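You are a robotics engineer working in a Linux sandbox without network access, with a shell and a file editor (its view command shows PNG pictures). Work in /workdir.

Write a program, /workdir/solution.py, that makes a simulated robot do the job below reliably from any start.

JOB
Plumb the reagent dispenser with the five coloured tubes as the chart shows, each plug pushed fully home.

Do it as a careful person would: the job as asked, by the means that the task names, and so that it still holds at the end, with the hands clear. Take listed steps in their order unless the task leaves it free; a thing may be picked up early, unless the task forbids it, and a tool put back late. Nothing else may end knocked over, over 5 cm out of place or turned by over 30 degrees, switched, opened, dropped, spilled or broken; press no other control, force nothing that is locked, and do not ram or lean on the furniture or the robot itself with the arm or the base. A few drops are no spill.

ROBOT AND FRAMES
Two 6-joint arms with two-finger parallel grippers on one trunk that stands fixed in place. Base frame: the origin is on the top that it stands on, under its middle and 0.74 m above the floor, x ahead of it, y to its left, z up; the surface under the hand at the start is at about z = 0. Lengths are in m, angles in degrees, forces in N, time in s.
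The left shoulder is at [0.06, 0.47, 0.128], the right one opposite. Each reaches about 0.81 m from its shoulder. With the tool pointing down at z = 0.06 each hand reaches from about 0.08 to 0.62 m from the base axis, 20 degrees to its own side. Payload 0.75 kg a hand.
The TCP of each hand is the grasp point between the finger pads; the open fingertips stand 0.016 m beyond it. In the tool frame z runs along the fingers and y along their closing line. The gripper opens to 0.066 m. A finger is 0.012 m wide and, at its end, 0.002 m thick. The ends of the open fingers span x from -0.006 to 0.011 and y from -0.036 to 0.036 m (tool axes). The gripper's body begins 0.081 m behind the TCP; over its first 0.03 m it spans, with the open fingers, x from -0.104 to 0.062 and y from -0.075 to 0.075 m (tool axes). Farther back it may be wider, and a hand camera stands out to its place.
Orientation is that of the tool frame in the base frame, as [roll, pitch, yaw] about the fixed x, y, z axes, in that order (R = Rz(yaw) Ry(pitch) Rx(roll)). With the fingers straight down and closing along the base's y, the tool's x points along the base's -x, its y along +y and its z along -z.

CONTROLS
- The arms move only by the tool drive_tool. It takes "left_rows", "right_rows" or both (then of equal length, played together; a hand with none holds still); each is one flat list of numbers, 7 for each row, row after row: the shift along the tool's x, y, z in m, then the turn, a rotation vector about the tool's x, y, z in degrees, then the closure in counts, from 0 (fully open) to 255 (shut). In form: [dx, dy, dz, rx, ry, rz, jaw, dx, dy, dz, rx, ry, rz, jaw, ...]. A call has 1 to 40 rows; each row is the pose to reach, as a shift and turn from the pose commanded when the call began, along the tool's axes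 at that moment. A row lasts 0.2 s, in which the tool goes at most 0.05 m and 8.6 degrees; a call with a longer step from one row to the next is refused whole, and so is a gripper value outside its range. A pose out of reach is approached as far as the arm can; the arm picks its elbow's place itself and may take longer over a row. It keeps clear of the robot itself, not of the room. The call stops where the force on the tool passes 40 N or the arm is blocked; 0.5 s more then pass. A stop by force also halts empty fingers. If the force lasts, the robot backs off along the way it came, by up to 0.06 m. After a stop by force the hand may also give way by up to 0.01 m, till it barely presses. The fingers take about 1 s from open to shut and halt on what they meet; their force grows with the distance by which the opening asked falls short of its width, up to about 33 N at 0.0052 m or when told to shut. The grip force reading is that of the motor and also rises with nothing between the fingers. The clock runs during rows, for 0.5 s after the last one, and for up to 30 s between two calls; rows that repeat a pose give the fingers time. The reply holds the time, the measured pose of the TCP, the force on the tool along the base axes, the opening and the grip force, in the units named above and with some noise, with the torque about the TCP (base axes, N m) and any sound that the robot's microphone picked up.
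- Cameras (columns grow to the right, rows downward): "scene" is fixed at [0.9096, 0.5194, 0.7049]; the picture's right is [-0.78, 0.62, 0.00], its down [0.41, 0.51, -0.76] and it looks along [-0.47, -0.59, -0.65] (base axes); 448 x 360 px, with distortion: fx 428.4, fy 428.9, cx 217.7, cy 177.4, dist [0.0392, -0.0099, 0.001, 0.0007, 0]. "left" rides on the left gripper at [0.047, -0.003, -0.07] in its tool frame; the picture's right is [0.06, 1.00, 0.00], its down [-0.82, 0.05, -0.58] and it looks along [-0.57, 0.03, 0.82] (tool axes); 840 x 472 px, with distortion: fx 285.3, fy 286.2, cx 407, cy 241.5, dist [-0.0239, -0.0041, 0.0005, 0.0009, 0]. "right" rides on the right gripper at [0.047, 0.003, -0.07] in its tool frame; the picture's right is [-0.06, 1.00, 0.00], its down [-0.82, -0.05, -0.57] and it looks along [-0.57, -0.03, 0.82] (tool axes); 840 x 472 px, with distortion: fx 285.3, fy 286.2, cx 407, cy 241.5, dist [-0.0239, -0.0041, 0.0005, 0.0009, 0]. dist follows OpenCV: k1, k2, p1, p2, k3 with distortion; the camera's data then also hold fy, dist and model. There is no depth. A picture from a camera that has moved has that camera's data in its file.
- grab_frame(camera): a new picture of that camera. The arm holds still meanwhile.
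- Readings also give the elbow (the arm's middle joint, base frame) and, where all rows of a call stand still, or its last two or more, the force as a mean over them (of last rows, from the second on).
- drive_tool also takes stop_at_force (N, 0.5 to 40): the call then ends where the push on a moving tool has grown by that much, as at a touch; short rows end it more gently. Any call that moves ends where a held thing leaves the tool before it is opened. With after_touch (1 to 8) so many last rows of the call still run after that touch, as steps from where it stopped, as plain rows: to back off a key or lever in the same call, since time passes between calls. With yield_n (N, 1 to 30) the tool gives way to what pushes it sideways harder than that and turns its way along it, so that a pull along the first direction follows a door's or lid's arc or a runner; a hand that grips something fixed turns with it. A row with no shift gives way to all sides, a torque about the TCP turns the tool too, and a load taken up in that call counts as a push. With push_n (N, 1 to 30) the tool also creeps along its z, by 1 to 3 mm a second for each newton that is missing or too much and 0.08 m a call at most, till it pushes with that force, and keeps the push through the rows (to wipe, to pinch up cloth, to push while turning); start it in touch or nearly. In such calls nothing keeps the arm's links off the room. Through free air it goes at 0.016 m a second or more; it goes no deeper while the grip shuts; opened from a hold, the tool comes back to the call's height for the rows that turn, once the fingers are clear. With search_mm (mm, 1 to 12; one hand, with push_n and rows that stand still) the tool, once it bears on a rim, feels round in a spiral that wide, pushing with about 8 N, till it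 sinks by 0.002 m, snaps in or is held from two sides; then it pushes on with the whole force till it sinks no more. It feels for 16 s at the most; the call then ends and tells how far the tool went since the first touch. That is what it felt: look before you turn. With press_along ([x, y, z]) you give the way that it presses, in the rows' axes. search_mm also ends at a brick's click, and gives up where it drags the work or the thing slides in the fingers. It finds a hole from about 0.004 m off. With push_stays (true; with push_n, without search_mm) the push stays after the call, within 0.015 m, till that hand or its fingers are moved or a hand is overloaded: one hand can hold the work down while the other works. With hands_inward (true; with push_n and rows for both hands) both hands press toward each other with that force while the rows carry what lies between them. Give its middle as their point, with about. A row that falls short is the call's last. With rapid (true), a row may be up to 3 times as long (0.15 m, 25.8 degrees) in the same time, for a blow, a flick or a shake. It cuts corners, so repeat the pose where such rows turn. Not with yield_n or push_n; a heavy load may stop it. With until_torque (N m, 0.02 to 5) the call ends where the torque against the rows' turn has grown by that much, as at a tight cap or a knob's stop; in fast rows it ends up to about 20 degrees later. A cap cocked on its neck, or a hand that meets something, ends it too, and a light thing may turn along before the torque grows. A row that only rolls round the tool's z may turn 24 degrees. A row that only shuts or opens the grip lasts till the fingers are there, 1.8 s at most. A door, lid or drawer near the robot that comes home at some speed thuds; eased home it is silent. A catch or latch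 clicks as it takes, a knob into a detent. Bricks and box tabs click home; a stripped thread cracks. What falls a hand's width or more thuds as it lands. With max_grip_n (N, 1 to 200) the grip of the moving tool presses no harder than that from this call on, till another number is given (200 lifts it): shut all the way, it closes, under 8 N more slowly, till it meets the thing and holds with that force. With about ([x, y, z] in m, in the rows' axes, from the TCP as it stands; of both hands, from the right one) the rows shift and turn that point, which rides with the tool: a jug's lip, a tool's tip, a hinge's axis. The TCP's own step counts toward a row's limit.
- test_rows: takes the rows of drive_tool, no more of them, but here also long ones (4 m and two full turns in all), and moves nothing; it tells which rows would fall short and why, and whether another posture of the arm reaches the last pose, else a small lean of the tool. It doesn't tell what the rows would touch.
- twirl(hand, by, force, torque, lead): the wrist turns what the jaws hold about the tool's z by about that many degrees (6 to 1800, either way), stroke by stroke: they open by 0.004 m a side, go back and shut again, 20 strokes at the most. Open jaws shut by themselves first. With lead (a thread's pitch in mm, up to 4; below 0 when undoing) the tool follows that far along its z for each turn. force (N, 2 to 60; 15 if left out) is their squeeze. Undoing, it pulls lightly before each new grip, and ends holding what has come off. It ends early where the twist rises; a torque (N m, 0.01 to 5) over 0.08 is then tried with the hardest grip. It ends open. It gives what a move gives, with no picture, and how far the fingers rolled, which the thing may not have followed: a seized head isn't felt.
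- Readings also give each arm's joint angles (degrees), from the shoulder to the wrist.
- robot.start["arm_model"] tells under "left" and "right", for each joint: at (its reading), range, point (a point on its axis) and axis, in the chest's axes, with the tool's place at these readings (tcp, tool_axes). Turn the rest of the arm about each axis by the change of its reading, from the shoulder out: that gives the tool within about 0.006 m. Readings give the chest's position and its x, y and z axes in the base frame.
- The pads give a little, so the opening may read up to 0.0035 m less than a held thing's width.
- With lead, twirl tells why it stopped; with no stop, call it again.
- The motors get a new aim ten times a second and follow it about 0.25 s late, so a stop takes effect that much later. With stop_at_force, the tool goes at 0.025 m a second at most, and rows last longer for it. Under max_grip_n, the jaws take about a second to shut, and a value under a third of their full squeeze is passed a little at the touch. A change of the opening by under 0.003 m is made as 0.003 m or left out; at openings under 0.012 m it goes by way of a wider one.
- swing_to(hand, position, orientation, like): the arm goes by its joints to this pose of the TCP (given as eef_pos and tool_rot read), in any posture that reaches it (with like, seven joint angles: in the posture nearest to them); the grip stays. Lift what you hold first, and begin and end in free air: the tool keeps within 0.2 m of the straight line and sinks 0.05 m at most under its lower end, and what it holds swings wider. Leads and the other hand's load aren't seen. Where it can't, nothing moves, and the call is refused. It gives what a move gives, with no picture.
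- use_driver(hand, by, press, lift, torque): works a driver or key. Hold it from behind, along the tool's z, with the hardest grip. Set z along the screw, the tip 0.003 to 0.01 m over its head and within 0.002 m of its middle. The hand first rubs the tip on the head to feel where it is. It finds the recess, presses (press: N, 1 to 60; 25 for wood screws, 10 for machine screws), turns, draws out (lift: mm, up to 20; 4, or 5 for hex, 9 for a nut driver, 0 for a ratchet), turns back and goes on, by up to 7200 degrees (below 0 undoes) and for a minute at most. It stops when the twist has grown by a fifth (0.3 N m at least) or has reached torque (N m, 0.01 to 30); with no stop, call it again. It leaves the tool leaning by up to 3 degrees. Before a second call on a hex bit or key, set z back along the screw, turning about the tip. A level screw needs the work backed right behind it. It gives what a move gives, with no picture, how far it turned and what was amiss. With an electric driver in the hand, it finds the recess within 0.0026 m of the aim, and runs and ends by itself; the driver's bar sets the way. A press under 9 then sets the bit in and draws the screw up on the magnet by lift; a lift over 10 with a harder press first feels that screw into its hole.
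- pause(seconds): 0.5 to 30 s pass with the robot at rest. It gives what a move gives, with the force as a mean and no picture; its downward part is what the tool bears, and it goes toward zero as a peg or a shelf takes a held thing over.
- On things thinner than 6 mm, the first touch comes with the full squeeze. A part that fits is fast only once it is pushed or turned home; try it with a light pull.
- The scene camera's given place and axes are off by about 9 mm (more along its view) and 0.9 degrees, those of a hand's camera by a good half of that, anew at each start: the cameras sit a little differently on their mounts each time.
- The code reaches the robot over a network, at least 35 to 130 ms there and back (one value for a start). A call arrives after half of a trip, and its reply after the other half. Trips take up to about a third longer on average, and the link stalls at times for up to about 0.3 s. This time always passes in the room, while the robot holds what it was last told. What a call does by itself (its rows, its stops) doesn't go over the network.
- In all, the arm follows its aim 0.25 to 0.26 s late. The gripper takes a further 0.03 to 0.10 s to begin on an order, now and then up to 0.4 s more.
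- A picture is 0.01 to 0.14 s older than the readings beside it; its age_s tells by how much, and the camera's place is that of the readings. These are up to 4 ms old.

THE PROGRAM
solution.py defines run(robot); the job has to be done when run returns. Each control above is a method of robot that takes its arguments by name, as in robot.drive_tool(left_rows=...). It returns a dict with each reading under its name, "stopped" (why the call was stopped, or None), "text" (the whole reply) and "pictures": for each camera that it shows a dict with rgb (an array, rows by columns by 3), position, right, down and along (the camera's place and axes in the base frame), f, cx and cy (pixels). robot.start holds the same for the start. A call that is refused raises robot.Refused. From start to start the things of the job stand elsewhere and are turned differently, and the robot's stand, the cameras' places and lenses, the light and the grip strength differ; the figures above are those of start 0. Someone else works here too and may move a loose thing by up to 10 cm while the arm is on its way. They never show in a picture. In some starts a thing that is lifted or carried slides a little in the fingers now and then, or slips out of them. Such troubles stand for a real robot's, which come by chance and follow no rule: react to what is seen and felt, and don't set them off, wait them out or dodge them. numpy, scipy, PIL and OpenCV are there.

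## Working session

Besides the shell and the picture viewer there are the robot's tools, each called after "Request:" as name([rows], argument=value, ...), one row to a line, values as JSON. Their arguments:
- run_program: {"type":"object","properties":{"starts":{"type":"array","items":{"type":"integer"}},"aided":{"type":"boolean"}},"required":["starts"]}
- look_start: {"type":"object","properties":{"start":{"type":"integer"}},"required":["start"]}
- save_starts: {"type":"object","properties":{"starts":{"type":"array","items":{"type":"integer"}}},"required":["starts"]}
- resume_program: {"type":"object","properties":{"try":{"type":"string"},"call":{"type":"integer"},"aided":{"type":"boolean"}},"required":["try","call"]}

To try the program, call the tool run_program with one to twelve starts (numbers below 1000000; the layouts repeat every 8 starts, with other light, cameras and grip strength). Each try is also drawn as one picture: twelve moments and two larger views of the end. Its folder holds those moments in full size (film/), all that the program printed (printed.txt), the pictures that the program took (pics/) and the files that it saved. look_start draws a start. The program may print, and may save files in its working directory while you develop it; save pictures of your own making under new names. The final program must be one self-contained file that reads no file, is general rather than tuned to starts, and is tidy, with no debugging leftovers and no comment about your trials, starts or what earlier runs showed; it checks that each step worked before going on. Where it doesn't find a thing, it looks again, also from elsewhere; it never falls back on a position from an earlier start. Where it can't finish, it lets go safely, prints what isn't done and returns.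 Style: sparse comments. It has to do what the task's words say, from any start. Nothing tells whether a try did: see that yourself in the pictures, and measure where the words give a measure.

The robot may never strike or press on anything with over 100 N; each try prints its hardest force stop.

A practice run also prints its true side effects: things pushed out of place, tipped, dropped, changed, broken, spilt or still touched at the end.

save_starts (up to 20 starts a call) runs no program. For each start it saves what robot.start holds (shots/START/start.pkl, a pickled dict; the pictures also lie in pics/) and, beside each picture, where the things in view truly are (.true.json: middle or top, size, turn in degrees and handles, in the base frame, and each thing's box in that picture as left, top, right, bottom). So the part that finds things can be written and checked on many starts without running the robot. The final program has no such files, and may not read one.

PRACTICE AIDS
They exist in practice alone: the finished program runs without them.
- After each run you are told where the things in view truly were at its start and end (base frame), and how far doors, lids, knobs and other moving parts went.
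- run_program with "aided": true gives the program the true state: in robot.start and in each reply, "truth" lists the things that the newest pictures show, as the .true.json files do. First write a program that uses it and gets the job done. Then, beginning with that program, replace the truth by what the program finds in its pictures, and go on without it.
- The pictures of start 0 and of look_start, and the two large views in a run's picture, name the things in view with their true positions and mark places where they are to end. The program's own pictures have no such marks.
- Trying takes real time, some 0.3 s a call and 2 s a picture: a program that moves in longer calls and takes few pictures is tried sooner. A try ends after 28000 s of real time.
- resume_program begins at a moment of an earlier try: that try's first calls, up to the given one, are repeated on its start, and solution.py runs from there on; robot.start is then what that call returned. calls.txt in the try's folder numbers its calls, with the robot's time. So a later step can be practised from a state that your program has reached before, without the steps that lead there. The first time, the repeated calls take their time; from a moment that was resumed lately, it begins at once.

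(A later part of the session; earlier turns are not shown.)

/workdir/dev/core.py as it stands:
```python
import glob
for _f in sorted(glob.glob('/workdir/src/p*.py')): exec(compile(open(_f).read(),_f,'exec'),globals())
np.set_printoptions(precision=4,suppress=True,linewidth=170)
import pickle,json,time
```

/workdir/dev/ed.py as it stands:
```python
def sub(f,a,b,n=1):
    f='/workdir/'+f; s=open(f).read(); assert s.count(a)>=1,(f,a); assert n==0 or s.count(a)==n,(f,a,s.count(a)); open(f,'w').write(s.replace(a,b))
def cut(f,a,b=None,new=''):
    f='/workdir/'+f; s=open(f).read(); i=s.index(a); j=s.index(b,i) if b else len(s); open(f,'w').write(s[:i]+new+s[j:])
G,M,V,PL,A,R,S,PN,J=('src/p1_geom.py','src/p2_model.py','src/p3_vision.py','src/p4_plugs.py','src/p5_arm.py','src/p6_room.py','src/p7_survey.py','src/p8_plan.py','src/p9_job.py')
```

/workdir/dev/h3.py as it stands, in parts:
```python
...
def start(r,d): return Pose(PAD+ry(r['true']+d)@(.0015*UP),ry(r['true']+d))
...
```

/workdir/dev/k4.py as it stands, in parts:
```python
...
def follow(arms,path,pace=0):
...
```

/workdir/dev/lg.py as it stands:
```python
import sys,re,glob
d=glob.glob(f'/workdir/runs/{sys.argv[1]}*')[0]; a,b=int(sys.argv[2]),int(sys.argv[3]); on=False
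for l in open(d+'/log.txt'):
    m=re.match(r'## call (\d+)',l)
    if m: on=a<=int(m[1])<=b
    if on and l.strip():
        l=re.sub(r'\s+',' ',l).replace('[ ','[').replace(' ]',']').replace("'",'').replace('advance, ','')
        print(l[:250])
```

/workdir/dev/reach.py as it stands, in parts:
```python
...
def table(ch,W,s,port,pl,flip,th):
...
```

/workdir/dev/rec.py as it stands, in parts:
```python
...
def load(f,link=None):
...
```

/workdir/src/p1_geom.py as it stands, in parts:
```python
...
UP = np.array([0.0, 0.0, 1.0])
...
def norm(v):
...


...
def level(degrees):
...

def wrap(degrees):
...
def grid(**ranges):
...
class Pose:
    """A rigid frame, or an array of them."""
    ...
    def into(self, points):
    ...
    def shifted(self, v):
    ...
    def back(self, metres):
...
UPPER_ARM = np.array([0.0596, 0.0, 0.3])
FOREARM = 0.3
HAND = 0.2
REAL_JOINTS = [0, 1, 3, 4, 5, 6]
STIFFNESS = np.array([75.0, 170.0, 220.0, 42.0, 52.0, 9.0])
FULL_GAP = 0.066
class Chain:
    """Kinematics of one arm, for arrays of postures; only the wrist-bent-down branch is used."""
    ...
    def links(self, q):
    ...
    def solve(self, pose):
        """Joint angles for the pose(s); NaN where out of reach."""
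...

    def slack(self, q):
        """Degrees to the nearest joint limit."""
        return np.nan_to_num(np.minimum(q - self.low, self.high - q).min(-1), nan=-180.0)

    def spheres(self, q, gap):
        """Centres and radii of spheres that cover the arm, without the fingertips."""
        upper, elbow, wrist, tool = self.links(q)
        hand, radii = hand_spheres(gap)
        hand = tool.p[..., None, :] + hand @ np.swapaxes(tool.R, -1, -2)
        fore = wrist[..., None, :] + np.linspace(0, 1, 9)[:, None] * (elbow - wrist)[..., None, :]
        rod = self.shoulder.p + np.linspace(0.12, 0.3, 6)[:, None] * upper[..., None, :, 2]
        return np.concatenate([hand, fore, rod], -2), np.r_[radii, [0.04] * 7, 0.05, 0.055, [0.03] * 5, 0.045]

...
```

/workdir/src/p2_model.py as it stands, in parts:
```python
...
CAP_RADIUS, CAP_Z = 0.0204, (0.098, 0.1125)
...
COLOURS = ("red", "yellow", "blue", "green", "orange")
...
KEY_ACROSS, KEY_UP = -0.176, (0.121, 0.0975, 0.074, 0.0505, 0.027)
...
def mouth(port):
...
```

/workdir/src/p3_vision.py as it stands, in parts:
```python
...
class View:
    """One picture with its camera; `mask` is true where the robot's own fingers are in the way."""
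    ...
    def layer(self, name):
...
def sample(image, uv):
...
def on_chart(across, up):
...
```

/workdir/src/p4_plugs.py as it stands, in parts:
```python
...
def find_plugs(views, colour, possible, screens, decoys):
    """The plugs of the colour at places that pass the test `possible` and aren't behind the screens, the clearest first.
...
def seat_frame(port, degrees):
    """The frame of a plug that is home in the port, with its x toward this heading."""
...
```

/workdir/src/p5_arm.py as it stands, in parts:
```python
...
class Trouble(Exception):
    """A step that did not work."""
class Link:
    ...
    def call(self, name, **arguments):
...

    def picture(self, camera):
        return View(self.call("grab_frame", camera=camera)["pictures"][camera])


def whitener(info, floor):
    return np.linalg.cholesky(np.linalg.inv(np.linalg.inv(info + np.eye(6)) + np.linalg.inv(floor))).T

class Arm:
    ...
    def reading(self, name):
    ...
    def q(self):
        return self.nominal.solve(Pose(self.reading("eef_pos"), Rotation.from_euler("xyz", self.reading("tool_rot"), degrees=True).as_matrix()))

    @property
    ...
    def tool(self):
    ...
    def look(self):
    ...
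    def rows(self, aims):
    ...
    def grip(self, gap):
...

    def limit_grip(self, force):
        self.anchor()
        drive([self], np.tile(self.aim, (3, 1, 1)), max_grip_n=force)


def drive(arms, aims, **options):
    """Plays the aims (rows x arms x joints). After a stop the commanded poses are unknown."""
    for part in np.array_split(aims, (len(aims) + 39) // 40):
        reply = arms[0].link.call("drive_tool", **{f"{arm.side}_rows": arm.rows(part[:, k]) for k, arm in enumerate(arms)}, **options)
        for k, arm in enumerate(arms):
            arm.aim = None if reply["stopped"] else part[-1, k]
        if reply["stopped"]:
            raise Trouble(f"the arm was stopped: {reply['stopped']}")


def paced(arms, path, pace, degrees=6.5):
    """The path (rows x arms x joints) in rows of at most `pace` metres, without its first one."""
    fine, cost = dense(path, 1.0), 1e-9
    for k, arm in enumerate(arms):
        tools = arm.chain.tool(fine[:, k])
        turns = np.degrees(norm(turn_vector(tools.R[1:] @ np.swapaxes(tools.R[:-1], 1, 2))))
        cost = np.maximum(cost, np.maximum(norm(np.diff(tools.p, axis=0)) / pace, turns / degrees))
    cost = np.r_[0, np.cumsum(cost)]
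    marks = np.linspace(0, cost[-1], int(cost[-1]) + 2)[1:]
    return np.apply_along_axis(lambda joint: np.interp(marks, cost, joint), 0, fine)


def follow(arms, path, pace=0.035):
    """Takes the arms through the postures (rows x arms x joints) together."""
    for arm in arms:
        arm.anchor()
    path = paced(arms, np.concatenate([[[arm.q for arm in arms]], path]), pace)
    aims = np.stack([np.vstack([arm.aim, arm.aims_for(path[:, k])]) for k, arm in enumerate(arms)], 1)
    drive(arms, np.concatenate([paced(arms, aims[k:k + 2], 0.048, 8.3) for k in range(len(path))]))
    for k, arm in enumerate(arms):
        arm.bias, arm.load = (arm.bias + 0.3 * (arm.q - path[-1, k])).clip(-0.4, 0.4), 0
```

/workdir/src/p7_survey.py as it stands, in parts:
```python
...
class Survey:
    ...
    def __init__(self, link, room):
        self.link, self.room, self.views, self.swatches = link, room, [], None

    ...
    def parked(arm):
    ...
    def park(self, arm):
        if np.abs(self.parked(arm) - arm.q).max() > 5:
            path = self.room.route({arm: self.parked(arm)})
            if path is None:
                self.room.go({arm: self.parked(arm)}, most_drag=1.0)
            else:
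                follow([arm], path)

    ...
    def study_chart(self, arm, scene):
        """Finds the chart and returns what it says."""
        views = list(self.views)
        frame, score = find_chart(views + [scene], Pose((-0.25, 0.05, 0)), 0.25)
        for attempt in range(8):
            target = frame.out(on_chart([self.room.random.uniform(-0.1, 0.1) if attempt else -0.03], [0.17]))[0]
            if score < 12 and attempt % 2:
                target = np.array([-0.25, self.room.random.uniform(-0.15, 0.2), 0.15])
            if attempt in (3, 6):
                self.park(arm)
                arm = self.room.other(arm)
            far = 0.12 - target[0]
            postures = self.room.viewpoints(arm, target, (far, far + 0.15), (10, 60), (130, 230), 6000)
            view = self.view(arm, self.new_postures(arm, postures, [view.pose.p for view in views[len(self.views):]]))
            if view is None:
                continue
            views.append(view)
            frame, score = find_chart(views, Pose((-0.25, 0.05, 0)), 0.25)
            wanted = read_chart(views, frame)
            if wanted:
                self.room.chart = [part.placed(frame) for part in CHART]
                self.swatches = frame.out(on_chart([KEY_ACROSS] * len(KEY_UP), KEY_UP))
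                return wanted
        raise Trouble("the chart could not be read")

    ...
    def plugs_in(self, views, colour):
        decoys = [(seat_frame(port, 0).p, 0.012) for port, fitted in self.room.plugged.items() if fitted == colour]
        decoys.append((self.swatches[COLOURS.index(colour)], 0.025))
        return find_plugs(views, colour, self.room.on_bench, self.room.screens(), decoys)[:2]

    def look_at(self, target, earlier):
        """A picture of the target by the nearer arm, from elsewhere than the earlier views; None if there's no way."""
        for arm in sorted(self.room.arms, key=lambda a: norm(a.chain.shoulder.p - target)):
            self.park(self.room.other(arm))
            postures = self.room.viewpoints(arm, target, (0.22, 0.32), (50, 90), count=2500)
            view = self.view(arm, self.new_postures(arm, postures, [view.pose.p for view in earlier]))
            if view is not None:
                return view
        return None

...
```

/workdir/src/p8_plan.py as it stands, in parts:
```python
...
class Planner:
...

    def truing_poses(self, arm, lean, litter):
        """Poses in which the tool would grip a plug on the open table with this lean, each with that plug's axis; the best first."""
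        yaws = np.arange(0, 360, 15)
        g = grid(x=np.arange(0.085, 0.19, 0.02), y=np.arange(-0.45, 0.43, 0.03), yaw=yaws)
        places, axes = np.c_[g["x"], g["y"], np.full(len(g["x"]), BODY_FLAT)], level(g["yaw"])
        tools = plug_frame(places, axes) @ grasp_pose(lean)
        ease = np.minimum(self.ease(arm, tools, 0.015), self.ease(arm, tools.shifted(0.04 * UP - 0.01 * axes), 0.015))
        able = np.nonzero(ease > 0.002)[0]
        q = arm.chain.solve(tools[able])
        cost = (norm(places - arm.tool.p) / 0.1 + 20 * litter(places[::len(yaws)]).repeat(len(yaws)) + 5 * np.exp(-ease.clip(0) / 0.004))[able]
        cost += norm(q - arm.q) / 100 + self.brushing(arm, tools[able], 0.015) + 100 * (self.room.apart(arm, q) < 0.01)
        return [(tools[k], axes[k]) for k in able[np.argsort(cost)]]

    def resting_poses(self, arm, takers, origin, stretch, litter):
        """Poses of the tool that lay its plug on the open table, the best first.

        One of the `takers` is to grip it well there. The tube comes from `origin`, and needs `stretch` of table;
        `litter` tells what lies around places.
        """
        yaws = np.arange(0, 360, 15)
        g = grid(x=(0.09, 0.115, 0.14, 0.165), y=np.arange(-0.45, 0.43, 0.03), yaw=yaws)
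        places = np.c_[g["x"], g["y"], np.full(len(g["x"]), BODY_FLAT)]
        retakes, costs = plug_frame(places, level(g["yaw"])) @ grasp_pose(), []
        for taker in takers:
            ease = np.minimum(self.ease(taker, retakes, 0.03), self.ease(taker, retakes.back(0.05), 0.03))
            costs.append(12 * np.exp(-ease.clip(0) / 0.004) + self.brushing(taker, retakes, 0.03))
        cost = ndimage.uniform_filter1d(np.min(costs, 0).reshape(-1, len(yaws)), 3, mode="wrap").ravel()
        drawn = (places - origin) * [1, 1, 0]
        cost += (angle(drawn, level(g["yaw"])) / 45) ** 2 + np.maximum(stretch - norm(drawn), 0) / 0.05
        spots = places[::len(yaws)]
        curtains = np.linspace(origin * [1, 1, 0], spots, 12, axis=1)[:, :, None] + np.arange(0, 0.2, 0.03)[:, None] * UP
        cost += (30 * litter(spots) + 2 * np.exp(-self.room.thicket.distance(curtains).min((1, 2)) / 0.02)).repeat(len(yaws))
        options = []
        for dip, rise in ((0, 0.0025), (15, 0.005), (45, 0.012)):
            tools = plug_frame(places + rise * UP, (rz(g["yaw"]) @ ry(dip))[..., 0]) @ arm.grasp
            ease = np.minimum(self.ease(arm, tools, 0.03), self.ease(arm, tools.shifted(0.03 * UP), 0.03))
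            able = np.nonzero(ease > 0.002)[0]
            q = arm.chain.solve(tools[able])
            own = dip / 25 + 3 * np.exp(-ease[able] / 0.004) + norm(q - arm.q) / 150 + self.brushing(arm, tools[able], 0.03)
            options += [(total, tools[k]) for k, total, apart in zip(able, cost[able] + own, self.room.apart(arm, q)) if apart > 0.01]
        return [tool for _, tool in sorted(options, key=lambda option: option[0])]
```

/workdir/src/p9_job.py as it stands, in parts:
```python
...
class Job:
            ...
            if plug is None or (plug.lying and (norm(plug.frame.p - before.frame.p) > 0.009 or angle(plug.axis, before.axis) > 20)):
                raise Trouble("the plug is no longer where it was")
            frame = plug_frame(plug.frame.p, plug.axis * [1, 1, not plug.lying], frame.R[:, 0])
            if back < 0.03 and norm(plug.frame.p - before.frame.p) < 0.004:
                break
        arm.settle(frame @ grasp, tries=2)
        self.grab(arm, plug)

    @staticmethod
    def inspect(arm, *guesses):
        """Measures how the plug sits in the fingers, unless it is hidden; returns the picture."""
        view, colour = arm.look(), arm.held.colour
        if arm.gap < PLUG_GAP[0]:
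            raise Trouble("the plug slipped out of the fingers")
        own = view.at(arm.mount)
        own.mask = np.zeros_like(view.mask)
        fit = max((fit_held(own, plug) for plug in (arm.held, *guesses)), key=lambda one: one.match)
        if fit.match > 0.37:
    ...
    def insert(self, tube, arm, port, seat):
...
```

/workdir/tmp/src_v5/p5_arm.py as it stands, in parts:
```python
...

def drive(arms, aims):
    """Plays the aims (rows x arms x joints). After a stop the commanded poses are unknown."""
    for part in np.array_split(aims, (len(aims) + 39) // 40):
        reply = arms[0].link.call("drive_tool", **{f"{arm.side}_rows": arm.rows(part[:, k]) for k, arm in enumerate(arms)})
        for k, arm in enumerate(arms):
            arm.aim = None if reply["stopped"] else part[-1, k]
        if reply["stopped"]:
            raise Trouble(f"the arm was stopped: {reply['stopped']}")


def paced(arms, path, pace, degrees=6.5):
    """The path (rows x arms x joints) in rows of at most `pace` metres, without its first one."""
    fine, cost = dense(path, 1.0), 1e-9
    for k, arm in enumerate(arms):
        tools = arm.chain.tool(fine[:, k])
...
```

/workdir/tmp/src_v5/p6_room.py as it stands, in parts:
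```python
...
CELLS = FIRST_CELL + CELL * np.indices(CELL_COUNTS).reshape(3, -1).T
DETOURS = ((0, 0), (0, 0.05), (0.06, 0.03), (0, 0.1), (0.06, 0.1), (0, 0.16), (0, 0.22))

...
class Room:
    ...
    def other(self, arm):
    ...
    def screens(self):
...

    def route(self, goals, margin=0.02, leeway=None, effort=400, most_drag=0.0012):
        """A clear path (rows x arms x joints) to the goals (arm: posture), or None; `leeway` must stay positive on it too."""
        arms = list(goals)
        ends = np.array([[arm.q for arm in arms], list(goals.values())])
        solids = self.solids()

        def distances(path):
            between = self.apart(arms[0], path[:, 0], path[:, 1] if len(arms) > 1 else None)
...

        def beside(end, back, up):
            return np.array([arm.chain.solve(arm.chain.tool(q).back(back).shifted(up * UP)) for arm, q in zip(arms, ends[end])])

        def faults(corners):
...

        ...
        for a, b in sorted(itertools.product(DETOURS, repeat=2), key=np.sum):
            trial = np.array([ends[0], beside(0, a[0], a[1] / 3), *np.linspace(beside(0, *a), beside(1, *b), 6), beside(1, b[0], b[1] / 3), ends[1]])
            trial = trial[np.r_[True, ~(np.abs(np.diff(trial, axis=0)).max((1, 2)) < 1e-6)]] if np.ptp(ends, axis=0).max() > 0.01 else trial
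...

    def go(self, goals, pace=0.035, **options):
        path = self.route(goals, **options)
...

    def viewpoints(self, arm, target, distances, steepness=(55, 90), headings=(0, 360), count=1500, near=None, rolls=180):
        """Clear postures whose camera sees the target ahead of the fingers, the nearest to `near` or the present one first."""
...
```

```bash
cd /workdir/dev; python lg.py 035_start45 314 329 | cut -c1-230; python lg.py 035_start45 424 440| cut -c1-230; python lg.py 035_start47 362 372| cut -c1-230; python lg.py 035_start47 475 497| cut -c1-230; grep -h "hanging want" ../runs/035*/log.txt | sed 's/.*tilt/tilt/' | tr '\n' ';'
```

```text
## call 314 t=506 cpu=61 yellow seated [] held [l] unsure [] 
 <drag l c314 140 deepest 6> hanging want [0.11 0.06 0.07] at [0.127 0.067 0.052] held l [0.12 0.028 0.467] [0.15 -0.58 0.8] tilt 8 cost 4.3 lean 47 clear 8 
 follow 94 [-3.2 0.6 3. 0.1 2. -2.8] tilt 6 
 follow 95 [0.4 1.4 -0.4 -0.7 2.2 -1.9] tilt 4 
 TROUBLE 328 the fingers did not close on the plug [([0.14, 0.076, 0.056], -96.0, 4), ([0.119, 0.03, 0.471], -74.0, 143)] [catch, close_in, grab] 
## call 329 t=534 cpu=66 yellow seated [] held [l] unsure [] 
 hanging want [0.11 0.06 0.07] at [0.127 0.063 0.047] held l [0.121 0.026 0.461] [0.15 -0.58 0.8] tilt 12 cost 13.9 lean 59 clear 16 
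 hanging want [0.11 0.06 0.07] at [0.103 0.062 0.079] held l [0.102 0.023 0.488] [0.15 -0.58 0.8] tilt 12 cost 2.2 lean 47 clear 16 
 follow 100 [5.7 1.6 -5.3 0.2 6.5 -27.9] tilt 6 
 follow 101 [0. 0.1 -0.2 -0.1 -0.8 0.6] tilt 6 
 held l 102 gap 0.0146 pad [2.3 0. -2.] lean 53.6 chg 0.1 0.7 54/0.48 T 53/127 
 held r 103 gap 0.0132 pad [0.3 0. 3.2] lean 48.9 chg 4.9 2.2 51/0.56 T 50/55 
## call 424 t=694 cpu=84 green seated [] held [l] unsure [] 
 hanging want [0.14 0.06 0.1] at [0.168 0.074 0.116] held l [0.152 0.015 0.366] [0.21 -0.75 0.63] tilt 20 cost 1.8 lean 53 clear 13 
 follow 125 [-2.5 0.7 1.3 -4. 6.4 4.6] tilt 15 
 follow 126 [-0.1 0.1 1.5 0.3 -1.3 0.7] tilt 16 
 TROUBLE 439 the fingers did not close on the plug [([0.179, 0.078, 0.118], -103.0, 18), ([0.15, 0.016, 0.371], -57.0, 128)] [catch, close_in, grab] 
## call 440 t=718 cpu=87 green seated [] held [l] unsure [] 
 hanging want [0.11 0.06 0.13] at [0.147 0.071 0.143] held l [0.109 0.027 0.405] [-0. -0.59 0.81] tilt 16 cost 6.8 lean 59 clear 16 
 hanging want [0.11 0.09 0.1] at [0.107 0.091 0.101] held l [0.062 0.056 0.361] [-0.15 -0.57 0.81] tilt 20 cost 4.2 lean 53 clear 16 
 follow 131 [-1. 0.4 0.8 -1.1 2.7 -9.8] tilt 18 
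 <drag r c457 183 deepest 10> follow 132 [-1.6 -0.2 0.5 0. 0.1 -0.1] tilt 18 
 held l 133 gap 0.0143 pad [3.9 0.2 -6.1] lean 55.5 chg 0.3 1.5 55/0.49 T 53/127 
 held r 134 gap 0.0129 pad [-0.3 0. -1.6] lean 53.1 chg 0.0 0.0 53/0.35 T 57/70 
## call 362 t=562 cpu=66 green seated [] held [l] unsure [] 
 hanging want [0.14 0.06 0.07] at [0.108 0.075 0.082] held l [0.131 0.028 0.344] [-0.15 -0.59 0.8] tilt 20 cost 1.5 lean 53 clear 16 
 TROUBLE 372 the plug is no longer where it was [([0.13, 0.028, 0.348], -106.0, 143), ([0.08, 0.099, 0.124], -10.0, 16)] [catch, close_in] 
## call 372 t=586 cpu=68 green seated [] held [l] unsure [] 
 hanging want [0.14 0.06 0.07] at [0.113 0.071 0.086] held l [0.131 0.026 0.343] [-0.16 -0.59 0.79] tilt 15 cost 2.6 lean 53 clear 16 
 follow 99 [0.5 -0. 0.3 -5.9 0. -1.] tilt 15 
 follow 100 [0.8 -1.1 0.7 -0.1 -0.2 -0.5] tilt 15 
 held l 101 gap 0.0147 pad [0.9 0. -1.5] lean 52.5 chg 0.9 0.3 52/0.51 T 53/127 
 held r 102 gap 0.0137 pad [3.2 -0.1 -1.6] lean 53.7 chg 2.3 0.9 54/0.52 T 53/63 
## call 475 t=747 cpu=83 yellow seated [] held [l] unsure [] 
 hanging want [0.14 -0.12 0.07] at [0.126 -0.109 0.058] held l [0.134 -0.142 0.469] [-0.1 -0.38 0.92] tilt 7 cost 0.8 lean 53 clear 16 
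 follow 124 [-2.1 -0.3 -2.7 -6.9 -6.9 -25.5] tilt 2 
 follow 125 [-3.8 -0.2 -3.2 0.4 0.3 2.4] tilt 2 
 follow 126 [-5.5 -0.9 0.3 -1. -2.2 -2.] tilt 4 
 follow 127 [-6.5 -0.1 0.2 -0.5 -2.3 3.] tilt 6 
 follow 128 [-12.2 1. 0. -0.3 -0. -2.4] tilt 6 
 TROUBLE 496 the fingers did not close on the plug [([0.132, -0.142, 0.471], -105.0, 157), ([0.061, -0.111, 0.052], -73.0, 2)] [catch, close_in, grab] 
## call 497 t=775 cpu=86 yellow seated [] held [l] unsure [] 
 hanging want [0.14 -0.12 0.07] at [0.121 -0.115 0.054] held l [0.134 -0.14 0.469] [-0.1 -0.37 0.92] tilt 6 cost 1.1 lean 53 clear 14 
 follow 131 [-2.2 2.9 -2.5 -2.9 -0.7 -15.2] tilt 4 
 follow 132 [0.7 -1.2 0.6 -1.9 -1. -0.4] tilt 3 
 held l 133 gap 0.0147 pad [1.6 0.1 -1.4] lean 52.5 chg 1.1 0.4 52/0.61 T 53/97 
 held r 134 gap 0.0138 pad [-0.9 -0.5 -1.6] lean 53.3 chg 0.9 0.5 54/0.56 T 54 
tilt 15 cost 2.2 lean 53 clear 16;tilt 15 cost 1.5 lean 53 clear 15;tilt 32 cost 1.0 lean 53 clear 16;tilt 5 cost 6.4 lean 53 clear 16;tilt 23 cost 1.9 lean 53 clear 16;tilt 4 cost 0.8 lean 53 clear 16;tilt 42 cost 1.2 lean 53 clear 15;tilt 33 cost 1.6 lean 53 clear 14;tilt 17 cost 1.8 lean 53 clear 14;tilt 12 cost 0.7 lean 53 clear 16;tilt 27 cost 3.2 lean 47 clear 16;tilt 20 cost 3.3 lean 47 clear 16;tilt 15 cost 1.5 lean 53 clear 16;tilt 42 cost 10.6 lean 59 clear 16;tilt 51 cost 8.4 lean 75 clear 16;tilt 30 cost 1.0 lean 53 clear 16;tilt 16 cost 1.0 lean 53 clear 16;tilt 16 cost 3.8 lean 53 clear 16;tilt 31 cost 5.2 lean 65 clear 16;tilt 29 cost 4.4 lean 65 clear 12;tilt 14 cost 4.5 lean 47 clear 16;tilt 25 cost 2.1 lean 53 clear 16;tilt 46 cost 5.0 lean 65 clear 13;tilt 5 cost 5.0 lean 59 clear 16;tilt 11 cost 0.8 lean 53 clear 16;tilt 18 cost 1.8 lean 53 clear 11;tilt 47 cost 4.9 lean 65 clear 13;tilt 3 cost 2.5 lean 53 clear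 16;tilt 19 cost 2.9 lean 47 clear 16;tilt 54 cost 3.3 lean 65 clear 15;tilt 70 cost [] lean [] clear [];tilt 53 cost 8.5 lean 75 clear 14;tilt 42 cost 13.0 lean 75 clear 10;tilt 53 cost 16.4 lean 90 clear 17;tilt 48 cost 8.8 lean 90 clear 17;tilt 57 cost 13.6 lean 115 clear 17;tilt 44 cost 12.9 lean 90 clear 17;tilt 44 cost 9.4 lean 90 clear 17;tilt 58 cost 13.2 lean 90 clear 8;tilt 46 cost 9.0 lean 90 clear 17;tilt 13 cost 1.4 lean 59 clear 16;tilt 17 cost 1.3 lean 53 clear 16;tilt 10 cost 0.8 lean 53 clear 16;tilt 18 cost 1.8 lean 53 clear 16;tilt 8 cost 4.3 lean 47 clear 8;tilt 12 cost 13.9 lean 59 clear 16;tilt 12 cost 2.2 lean 47 clear 16;tilt 20 cost 1.8 lean 53 clear 13;tilt 16 cost 6.8 lean 59 clear 16;tilt 20 cost 4.2 lean 53 clear 16;tilt 15 cost 2.7 lean 53 clear 16;tilt 13 cost 1.5 lean 53 clear 16;tilt 12 cost 0.8 lean 53 clear 16;tilt 6 cost 2.6 lean 53 clear 16;tilt 15 cost 1.8 lean 53 clear 16;tilt 10 cost 2.2 lean 53 clear 16;tilt 9 cost 0.9 lean 53 clear 16;tilt 96 cost 22.0 lean 115 clear 17;tilt 86 cost 10.0 lean 90 clear 17;tilt 15 cost 2.0 lean 65 clear 16;tilt 17 cost 2.2 lean 53 clear 16;tilt 15 cost 1.9 lean 53 clear 14;tilt 71 cost [] lean [] clear [];tilt 20 cost 0.9 lean 53 clear 16;tilt 20 cost 1.5 lean 53 clear 16;tilt 15 cost 2.6 lean 53 clear 16;tilt 7 cost 0.8 lean 53 clear 16;tilt 6 cost 1.1 lean 53 clear 14;
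```

```bash
cd /workdir; cp -r src tmp/src_v6; grep -rh -o ".\{80\}out of reach.\{120\}" runs/036_start46/* runs/035_start46/*.txt 2>/dev/null | head -3; python - <<'E'
import pickle,glob
for f in sorted(glob.glob('/workdir/runs/035_start46/read*.pkl')):
    r=pickle.load(open(f,'rb'))
    if 'reach' in r['text']: print(f,[l for l in r['text'].split('\n') if 'reach' in l])
print(r['text'])
E
grep -n "def gaps\|distanceTransform" src/*.py; sed -n 1,90p src/p3_vision.py
```

```text
taken
src/p4_plugs.py:104:    thick = cv2.distanceTransform(((view.layer(colour) > 0.5) & ~view.mask).astype(np.uint8), cv2.DIST_L2, 5)
src/p4_plugs.py:221:    gaps = [cv2.distanceTransform((view.layer(plug.colour) < 0.35).astype(np.uint8), cv2.DIST_L2, 5) for view in views]
src/p6_room.py:35:            gaps = cv2.distanceTransform((view.layer(colour) < 0.35).astype(np.uint8), cv2.DIST_L2, 5)


# ---------------------------------------------------------------- pictures

HUES = {"red": (2, 10), "orange": (24, 10), "yellow": (46, 11), "green": (134, 28), "blue": (222, 8), "pump": (208, 10)}
WHITE, CHROMA, SHADE = "white", "chroma", "shade"


class Photo:
    """A picture's pixels, with the gains that even out its brightness and colour cast."""

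    def __init__(self, rgb):
        self.pixels, self.gain = np.array(rgb, np.uint8), np.ones(3, np.float32)
        pixels = cv2.GaussianBlur(np.float32(self.pixels), (0, 0), 0.6)[::4, ::4].reshape(-1, 3)
        value = pixels.mean(1)
        grey = (value > 70) & (pixels.max(1) < 250) & (np.ptp(pixels, axis=1) < 0.25 * value)
        if grey.sum() > 200:
            self.gain /= np.median(pixels[grey] / value[grey, None], 0)
        self.gain /= max(np.percentile(value, 90), 120)


@functools.lru_cache(4)
def planes(photo):
    """The red, green and blue of a photo, and its hue."""
    rgb = cv2.GaussianBlur(photo.pixels * photo.gain, (0, 0), 0.6)
    return (*cv2.split(rgb), cv2.extractChannel(cv2.cvtColor(rgb, cv2.COLOR_RGB2HSV), 0))


@functools.lru_cache(72)
def layer_of(photo, name):
    r, g, b, hue = planes(photo)
    least, most = np.minimum(np.minimum(r, g), b), np.maximum(np.maximum(r, g), b)
    if name in (WHITE, CHROMA):
        return least if name == WHITE else most - least
    if name == SHADE:
        return 0.7 * np.log(most + 0.1)
    middle, width = HUES[name.split()[0]]
    if name.endswith("tint"):
        return sum(plane * float(1.225 * np.cos(np.radians(middle - own))) for plane, own in ((r, 0), (g, 120), (b, 240)))
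    off = 180 - np.abs(180 - np.abs(hue - middle))
    return np.clip(np.clip(2.5 - 2 * off / width, 0, 1) * (most - least) / (most + 0.08) / (0.4 if name == "pump" else 0.55), 0, 1.3)


class View:
    """One picture with its camera; `mask` is true where the robot's own fingers are in the way."""

    def __init__(self, picture):
        self.pose = Pose(picture["position"], orthonormal(np.array([picture[k] for k in ("right", "down", "along")]).T))
        self.focal = np.array([picture["f"], picture.get("fy", picture["f"])], float)
        self.centre = np.array([picture["cx"], picture["cy"]], float)
        self.dist = np.array(picture.get("dist", np.zeros(5)), float)
        self.photo = Photo(picture["rgb"])
        self.mask = np.zeros(self.photo.pixels.shape[:2], bool)

    def at(self, pose):
        other = copy.copy(self)
        other.pose = pose
        return other

    def layer(self, name):
        return layer_of(self.photo, name)

    def depth(self, points):
        return self.pose.into(points)[..., 2]

    def project(self, points):
        """Pixels of the points; far outside the picture for those behind or beside the camera."""
        p = self.pose.into(points)
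        xy = p[..., :2] / np.maximum(p[..., 2:], 1e-4)
        x, y = xy[..., 0], xy[..., 1]
        k1, k2, p1, p2, k3 = self.dist
        r = np.minimum(x * x + y * y, 4.0)
        radial = 1 + r * (k1 + r * (k2 + r * k3))
        near = r < 4
        uv = np.stack([x * radial + near * (2 * p1 * x * y + p2 * (r + 2 * x * x)),
                       y * radial + near * (p1 * (r + 2 * y * y) + 2 * p2 * x * y)], -1)
        return np.where(p[..., 2:] > 1e-3, uv * self.focal + self.centre, -1e4).clip(-1e4, 1e4)

    def rays(self, uv):
        uv = np.asarray(uv, float)
        matrix = np.array([[self.focal[0], 0, self.centre[0]], [0, self.focal[1], self.centre[1]], [0, 0, 1]])
        xy = cv2.undistortPoints(uv.reshape(-1, 1, 2), matrix, self.dist).reshape(uv.shape)
        return unit(np.concatenate([xy, np.ones(xy.shape[:-1] + (1,))], -1)) @ self.pose.R.T

    def on_level(self, uv, z):
        rays = self.rays(uv)
        return self.pose.p + rays * (z - self.pose.p[2]) / np.minimum(rays[..., 2:], -1e-3)

    def shows(self, uv, margin=2):
        height, width = self.mask.shape
```

```bash
cd /workdir; ls runs/036_start46; cat runs/036_start46/printed.txt | cut -c1-400 | head -30; grep -i reach runs/035_start46/calls.txt | head
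```

```text
aims208.pkl
aims210.pkl
aims212.pkl
calls.txt
film
film.png
log.txt
looks.pkl
m.png
pics
printed.txt
read185.pkl
solution.py
start.pkl
state185.pkl
202 r 4 10mm 1.5deg [  39.  -17.  128.   51.   75. -104.] right joints allow a turn about the tool's z of: [270.0, -70.0]
203 r 20 9mm 1.8deg [  7. -18. 102.  -1.  85.   7.] right joints allow a turn about the tool's z of: [160.0, -180.0]
204 l 20 6mm 1.1deg [ 50. -41. 126.  34.  53. 144.] left joints allow a turn about the tool's z of: [320.0, -30.0]
205 l 1 6mm 0.6deg [ 50. -41. 126.  34.  53. 144.] left joints allow a turn about the tool's z of: [320.0, -30.0]
208 l 50 282mm 88.0deg [ 74.  -9.  98.  13. 102. 175.] left hand out of reach, approached as far as the arm can: row 19 (row 19: joint 6 at its end (1 is at the shoulder); short by 0.013 m and 3.0 degrees) | left joints allow a turn about the tool's z of: [350.0, 0.0]
[[49.0, -43.0, 123.0, 41.0, 57.0, 142.0], [48.0, -46.0, 119.0, 52.0, 65.0, 137.0], [48.0, -49.0, 115.0, 62.0, 72.0, 133.0], [47.0, -51.0, 112.0, 72.0, 78.0, 129.0], [46.0, -53.0, 108.0, 81.0, 84.0, 126.0], [46.0, -55.0, 105.0, 90.0, 90.0, 123.0], [46.0, -57.0, 102.0, 98.0, 95.0, 119.0], [51.0, -58.0, 100.0, 103.0, 98.0, 116.0], [57.0, -58.0, 97.0, 109.0, 101.0, 113.0], [62.0, -58.0, 95.0, 115.0, 1
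210 l 26 451mm 58.9deg [ 35. -34. 148.  35. 112. 168.] left hand out of reach, approached as far as the arm can: row 8 (row 8: the arm would meet the robot's body; short by 0.024 m and 9.0 degrees) | left joints allow a turn about the tool's z of: [110.0, 0.0]
[[125.0, 21.0, 58.0, -42.0, 101.0, 158.0], [115.0, 15.0, 65.0, -31.0, 102.0, 161.0], [105.0, 10.0, 72.0, -20.0, 102.0, 164.0], [95.0, 5.0, 79.0, -9.0, 103.0, 166.0], [85.0, -0.0, 86.0, 2.0, 104.0, 169.0], [76.0, -5.0, 92.0, 13.0, 104.0, 172.0], [67.0, -6.0, 95.0, 24.0, 107.0, 172.0], [60.0, -4.0, 93.0, 35.0, 110.0, 169.0], [52.0, -3.0, 92.0, 46.0, 112.0, 166.0], [48.0, -0.0, 91.0, 54.0, 113.0, 159
212 l 37 445mm 54.5deg [ 35. -34. 148.  35. 112. 168.] left hand out of reach, approached as far as the arm can: row 1 (row 1: the arm would meet the robot's body; short by 0.048 m and 6.0 degrees) | left joints allow a turn about the tool's z of: [110.0, 0.0]
[[51.0, 9.0, 87.0, 50.0, 75.0, 159.0], [48.0, -1.0, 101.0, 45.0, 83.0, 161.0], [44.0, -10.0, 116.0, 40.0, 91.0, 162.0], [41.0, -20.0, 130.0, 36.0, 98.0, 163.0], [37.0, -29.0, 144.0, 31.0, 106.0, 165.0], [35.0, -35.0, 156.0, 22.0, 109.0, 163.0], [34.0, -35.0, 164.0, 8.0, 106.0, 157.0], [26.0, -29.0, 156.0, -3.0, 101.0, 153.0], [19.0, -22.0, 144.0, -7.0, 102.0, 154.0], [15.0, -15.0, 130.0, -6.0, 104
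MB 263 calls 215 cpu 12 pecks [1] homes [-0.2]
```

```bash
cd /workdir/dev; cat > e1.py <<'E'
from ed import *
# 1 kinematic limits
cut(G,'    def slack(self, q):','    def spheres(self, q, gap):','''    def slack(self, q):
        """Degrees to the nearest joint limit; a wrist near full reach or near the shoulder's axis counts as near a limit."""
        wrist = self.shoulder.into(self.links(q)[2])
        out = np.sum(wrist * level(self.sign * q[..., 0]), -1)
        reach = 400 * np.minimum(LONGEST_REACH - norm(wrist), out - 0.06)
        return np.nan_to_num(np.minimum(np.minimum(q - self.low, self.high - q).min(-1), reach), nan=-180.0)

''')
sub(G,'FOREARM = 0.3\n','FOREARM = 0.3\nLONGEST_REACH = 0.6045\n')
sub(A,'''        return self.nominal.solve(Pose(self.reading("eef_pos"), Rotation.from_euler("xyz", self.reading("tool_rot"), degrees=True).as_matrix()))
''','''        """The posture; the pose's readings give it more finely than those of the joints."""
        joints = np.array(self.reading("joint angles"))[REAL_JOINTS]
        q = self.nominal.solve(Pose(self.reading("eef_pos"), Rotation.from_euler("xyz", self.reading("tool_rot"), degrees=True).as_matrix()))
        return q if np.abs(wrap(q - joints)).max() < 10 else joints
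''')
cut(A,'def drive(arms, aims, **options):','def paced(','''def drive(arms, aims):
    """Plays the aims (rows x arms x joints). Where the arms don't get there, the commanded poses are unknown."""
    if np.isnan(aims).any():
        raise Trouble("a pose is out of reach")
    for part in np.array_split(aims, (len(aims) + 39) // 40):
        reply = arms[0].link.call("drive_tool", **{f"{arm.side}_rows": arm.rows(part[:, k]) for k, arm in enumerate(arms)})
        astray = "out of reach" in reply["text"] or any((np.abs(aim - arm.q) - np.abs(arm.load)).max() > 8 for arm, aim in zip(arms, part[-1]))
        for arm, aim in zip(arms, part[-1]):
            arm.aim = None if reply["stopped"] or astray else aim
        if reply["stopped"] or astray:
            raise Trouble(f"the arm did not get to its pose: {reply['stopped'] or 'it fell short'}")


''')
cut(A,'    def limit_grip(self, force):','\ndef drive(','')
sub(A,'''    """Takes the arms through the postures (rows x arms x joints) together."""
''','''    """Takes the arms through the postures (rows x arms x joints) together."""
    if np.isnan(path).any():
        raise Trouble("a pose is out of reach")
''')
sub(A,'''    def picture(self, camera):
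        return View(self.call("grab_frame", camera=camera)["pictures"][camera])
''','''    def picture(self, camera):
        return View(self.call("grab_frame", camera=camera)["pictures"][camera])

    def wait(self, seconds):
        self.call("pause", seconds=seconds)
''')
# gaps helper
sub(V,'''    def depth(self, points):
''','''    def gaps(self, colour):
        """For each pixel, how far it is to the nearest one of this colour."""
        return cv2.distanceTransform((self.layer(colour) < 0.35).astype(np.uint8), cv2.DIST_L2, 5)

    def depth(self, points):
''')
sub(PL,'gaps = [cv2.distanceTransform((view.layer(plug.colour) < 0.35).astype(np.uint8), cv2.DIST_L2, 5) for view in views]','gaps = [view.gaps(plug.colour) for view in views]')
sub(R,'''            gaps = cv2.distanceTransform((view.layer(colour) < 0.35).astype(np.uint8), cv2.DIST_L2, 5)
            bare = sample(gaps, view''','''            bare = sample(view.gaps(colour), view''')
# 3 drag
sub(R,'DETOURS = ((0, 0), (0, 0.05), (0.06, 0.03), (0, 0.1), (0.06, 0.1), (0, 0.16), (0, 0.22))',
 '''# Ways to leave or reach a pose: back along the fingers, up, and out toward the open table.
DETOURS = ((0, 0, 0), (0, 0.05, 0), (0.06, 0.03, 0), (0, 0.1, 0), (0.06, 0.1, 0), (0, 0.16, 0), (0, 0.22, 0), (0, 0.03, 0.08), (0, 0.14, 0.08))''')
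sub(R,'most_drag=0.0012','most_drag=0.0005')
sub(R,'''        def beside(end, back, up):
            return np.array([arm.chain.solve(arm.chain.tool(q).back(back).shifted(up * UP)) for arm, q in zip(arms, ends[end])])
''','''        def beside(end, back, up, out):
            return np.array([arm.chain.solve(arm.chain.tool(q).back(back).shifted([out, 0, up])) for arm, q in zip(arms, ends[end])])
''')
sub(R,"beside(0, a[0], a[1] / 3), *np.linspace(beside(0, *a), beside(1, *b), 6), beside(1, b[0], b[1] / 3), ends[1]])",
 "beside(0, a[0], a[1] / 3, a[2]), *np.linspace(beside(0, *a), beside(1, *b), 6),\n                              beside(1, b[0], b[1] / 3, b[2]), ends[1]])")
cut(R,'    def go(self, goals','    def viewpoints(','''    def go(self, goals, pace=0.035, drags=(0.0005, 0.0015), **options):
        """Moves to the goals, brushing the fitted tubes no more than it has to."""
        for drag in drags:
            path = self.route(goals, most_drag=drag, **options)
            if path is not None:
                follow(list(goals), path, pace)
                return
        raise Trouble("no clear way for the arm")

''')
cut(S,'            path = self.room.route({arm: self.parked(arm)})','    @staticmethod\n    def new_postures','''            self.room.go({arm: self.parked(arm)}, drags=(0.0005, 0.0015, 1.0))

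    def view(self, arm, postures):
        """A picture from the first of the postures that the arm can get to, or None."""
        for q in postures[:4]:
            with contextlib.suppress(Trouble):
                self.room.go({arm: q}, drags=(0.0005,))
                arm.grip(FULL_GAP)
                return arm.look()
        return None

    def make_way(self, arm):
        """Parks the other arm, if it can."""
        with contextlib.suppress(Trouble):
            self.park(self.room.other(arm))

''')
sub(S,'''            self.park(self.room.other(arm))
            postures = self.room.viewpoints(arm, target, (0.22''','''            self.make_way(arm)
            postures = self.room.viewpoints(arm, target, (0.22''')
sub(S,'''            self.park(self.room.other(arm))
            view = self.view(arm, [q])''','''            self.make_way(arm)
            view = self.view(arm, [q])''')
sub(S,'''                self.park(arm)
                arm = self.room.other(arm)
''','''                arm = self.room.other(arm)
                self.make_way(arm)
''')
# decoys
sub(S,'self.link, self.room, self.views, self.swatches = link, room, [], None','self.link, self.room, self.views, self.decoys = link, room, [], {}')
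sub(S,'''                self.swatches = frame.out(on_chart([KEY_ACROSS] * len(KEY_UP), KEY_UP))
''','''                for colour, swatch in zip(COLOURS, frame.out(on_chart([KEY_ACROSS] * len(KEY_UP), KEY_UP))):
                    caps = [mouth(port) - 0.013 * UP for port in wanted[colour] if port.startswith("bottle")]
                    self.decoys[colour] = [(swatch, 0.025)] + [(cap, CAP_RADIUS) for cap in caps]
''')
sub(S,'''        decoys = [(seat_frame(port, 0).p, 0.012) for port, fitted in self.room.plugged.items() if fitted == colour]
        decoys.append((self.swatches[COLOURS.index(colour)], 0.025))
        return find_plugs(views, colour, self.room.on_bench, self.room.screens(), decoys)[:2]
''','''        seated = [(seat_frame(port, 0).p, 0.012) for port, fitted in self.room.plugged.items() if fitted == colour]
        return find_plugs(views, colour, self.room.on_bench, self.room.screens(), self.decoys[colour] + seated)[:2]
''')
cut(PN,'    def truing_poses(','    def resting_poses(','')
sub(PN,'g = grid(x=(0.09, 0.115, 0.14, 0.165), y=','g = grid(x=(0.08, 0.1, 0.125), y=')
E
python e1.py; cd ..; python - <<'E'
import sys; sys.path.insert(0,'dev')
from core import *
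import pickle
s=pickle.load(open('runs/035_start46/start.pkl','rb'))
c=Chain(s,'left')
q=np.array([[0,0,b,0,50,0] for b in (11.2,20,25,30,40,50,150,165)],float); print(norm(c.shoulder.into(c.links(q)[2])),c.slack(q),c.low,c.high)
print([k for k in s if 'joint' in k], s['left_joint angles'])
E
```

```text
[0.6059 0.6041 0.6015 0.5978 0.5869 0.5715 0.2134 0.1376] [-8.8     0.      1.2006  2.6961  7.0486 13.1876 24.      9.    ] [-171. -100.   20. -171.   10. -171.] [171.  66. 174. 171. 122. 171.]
['left_joint angles', 'right_joint angles'] [51.2, 14.4, 0.0, 65.6, 0.0, 101.3, 51.0]
```

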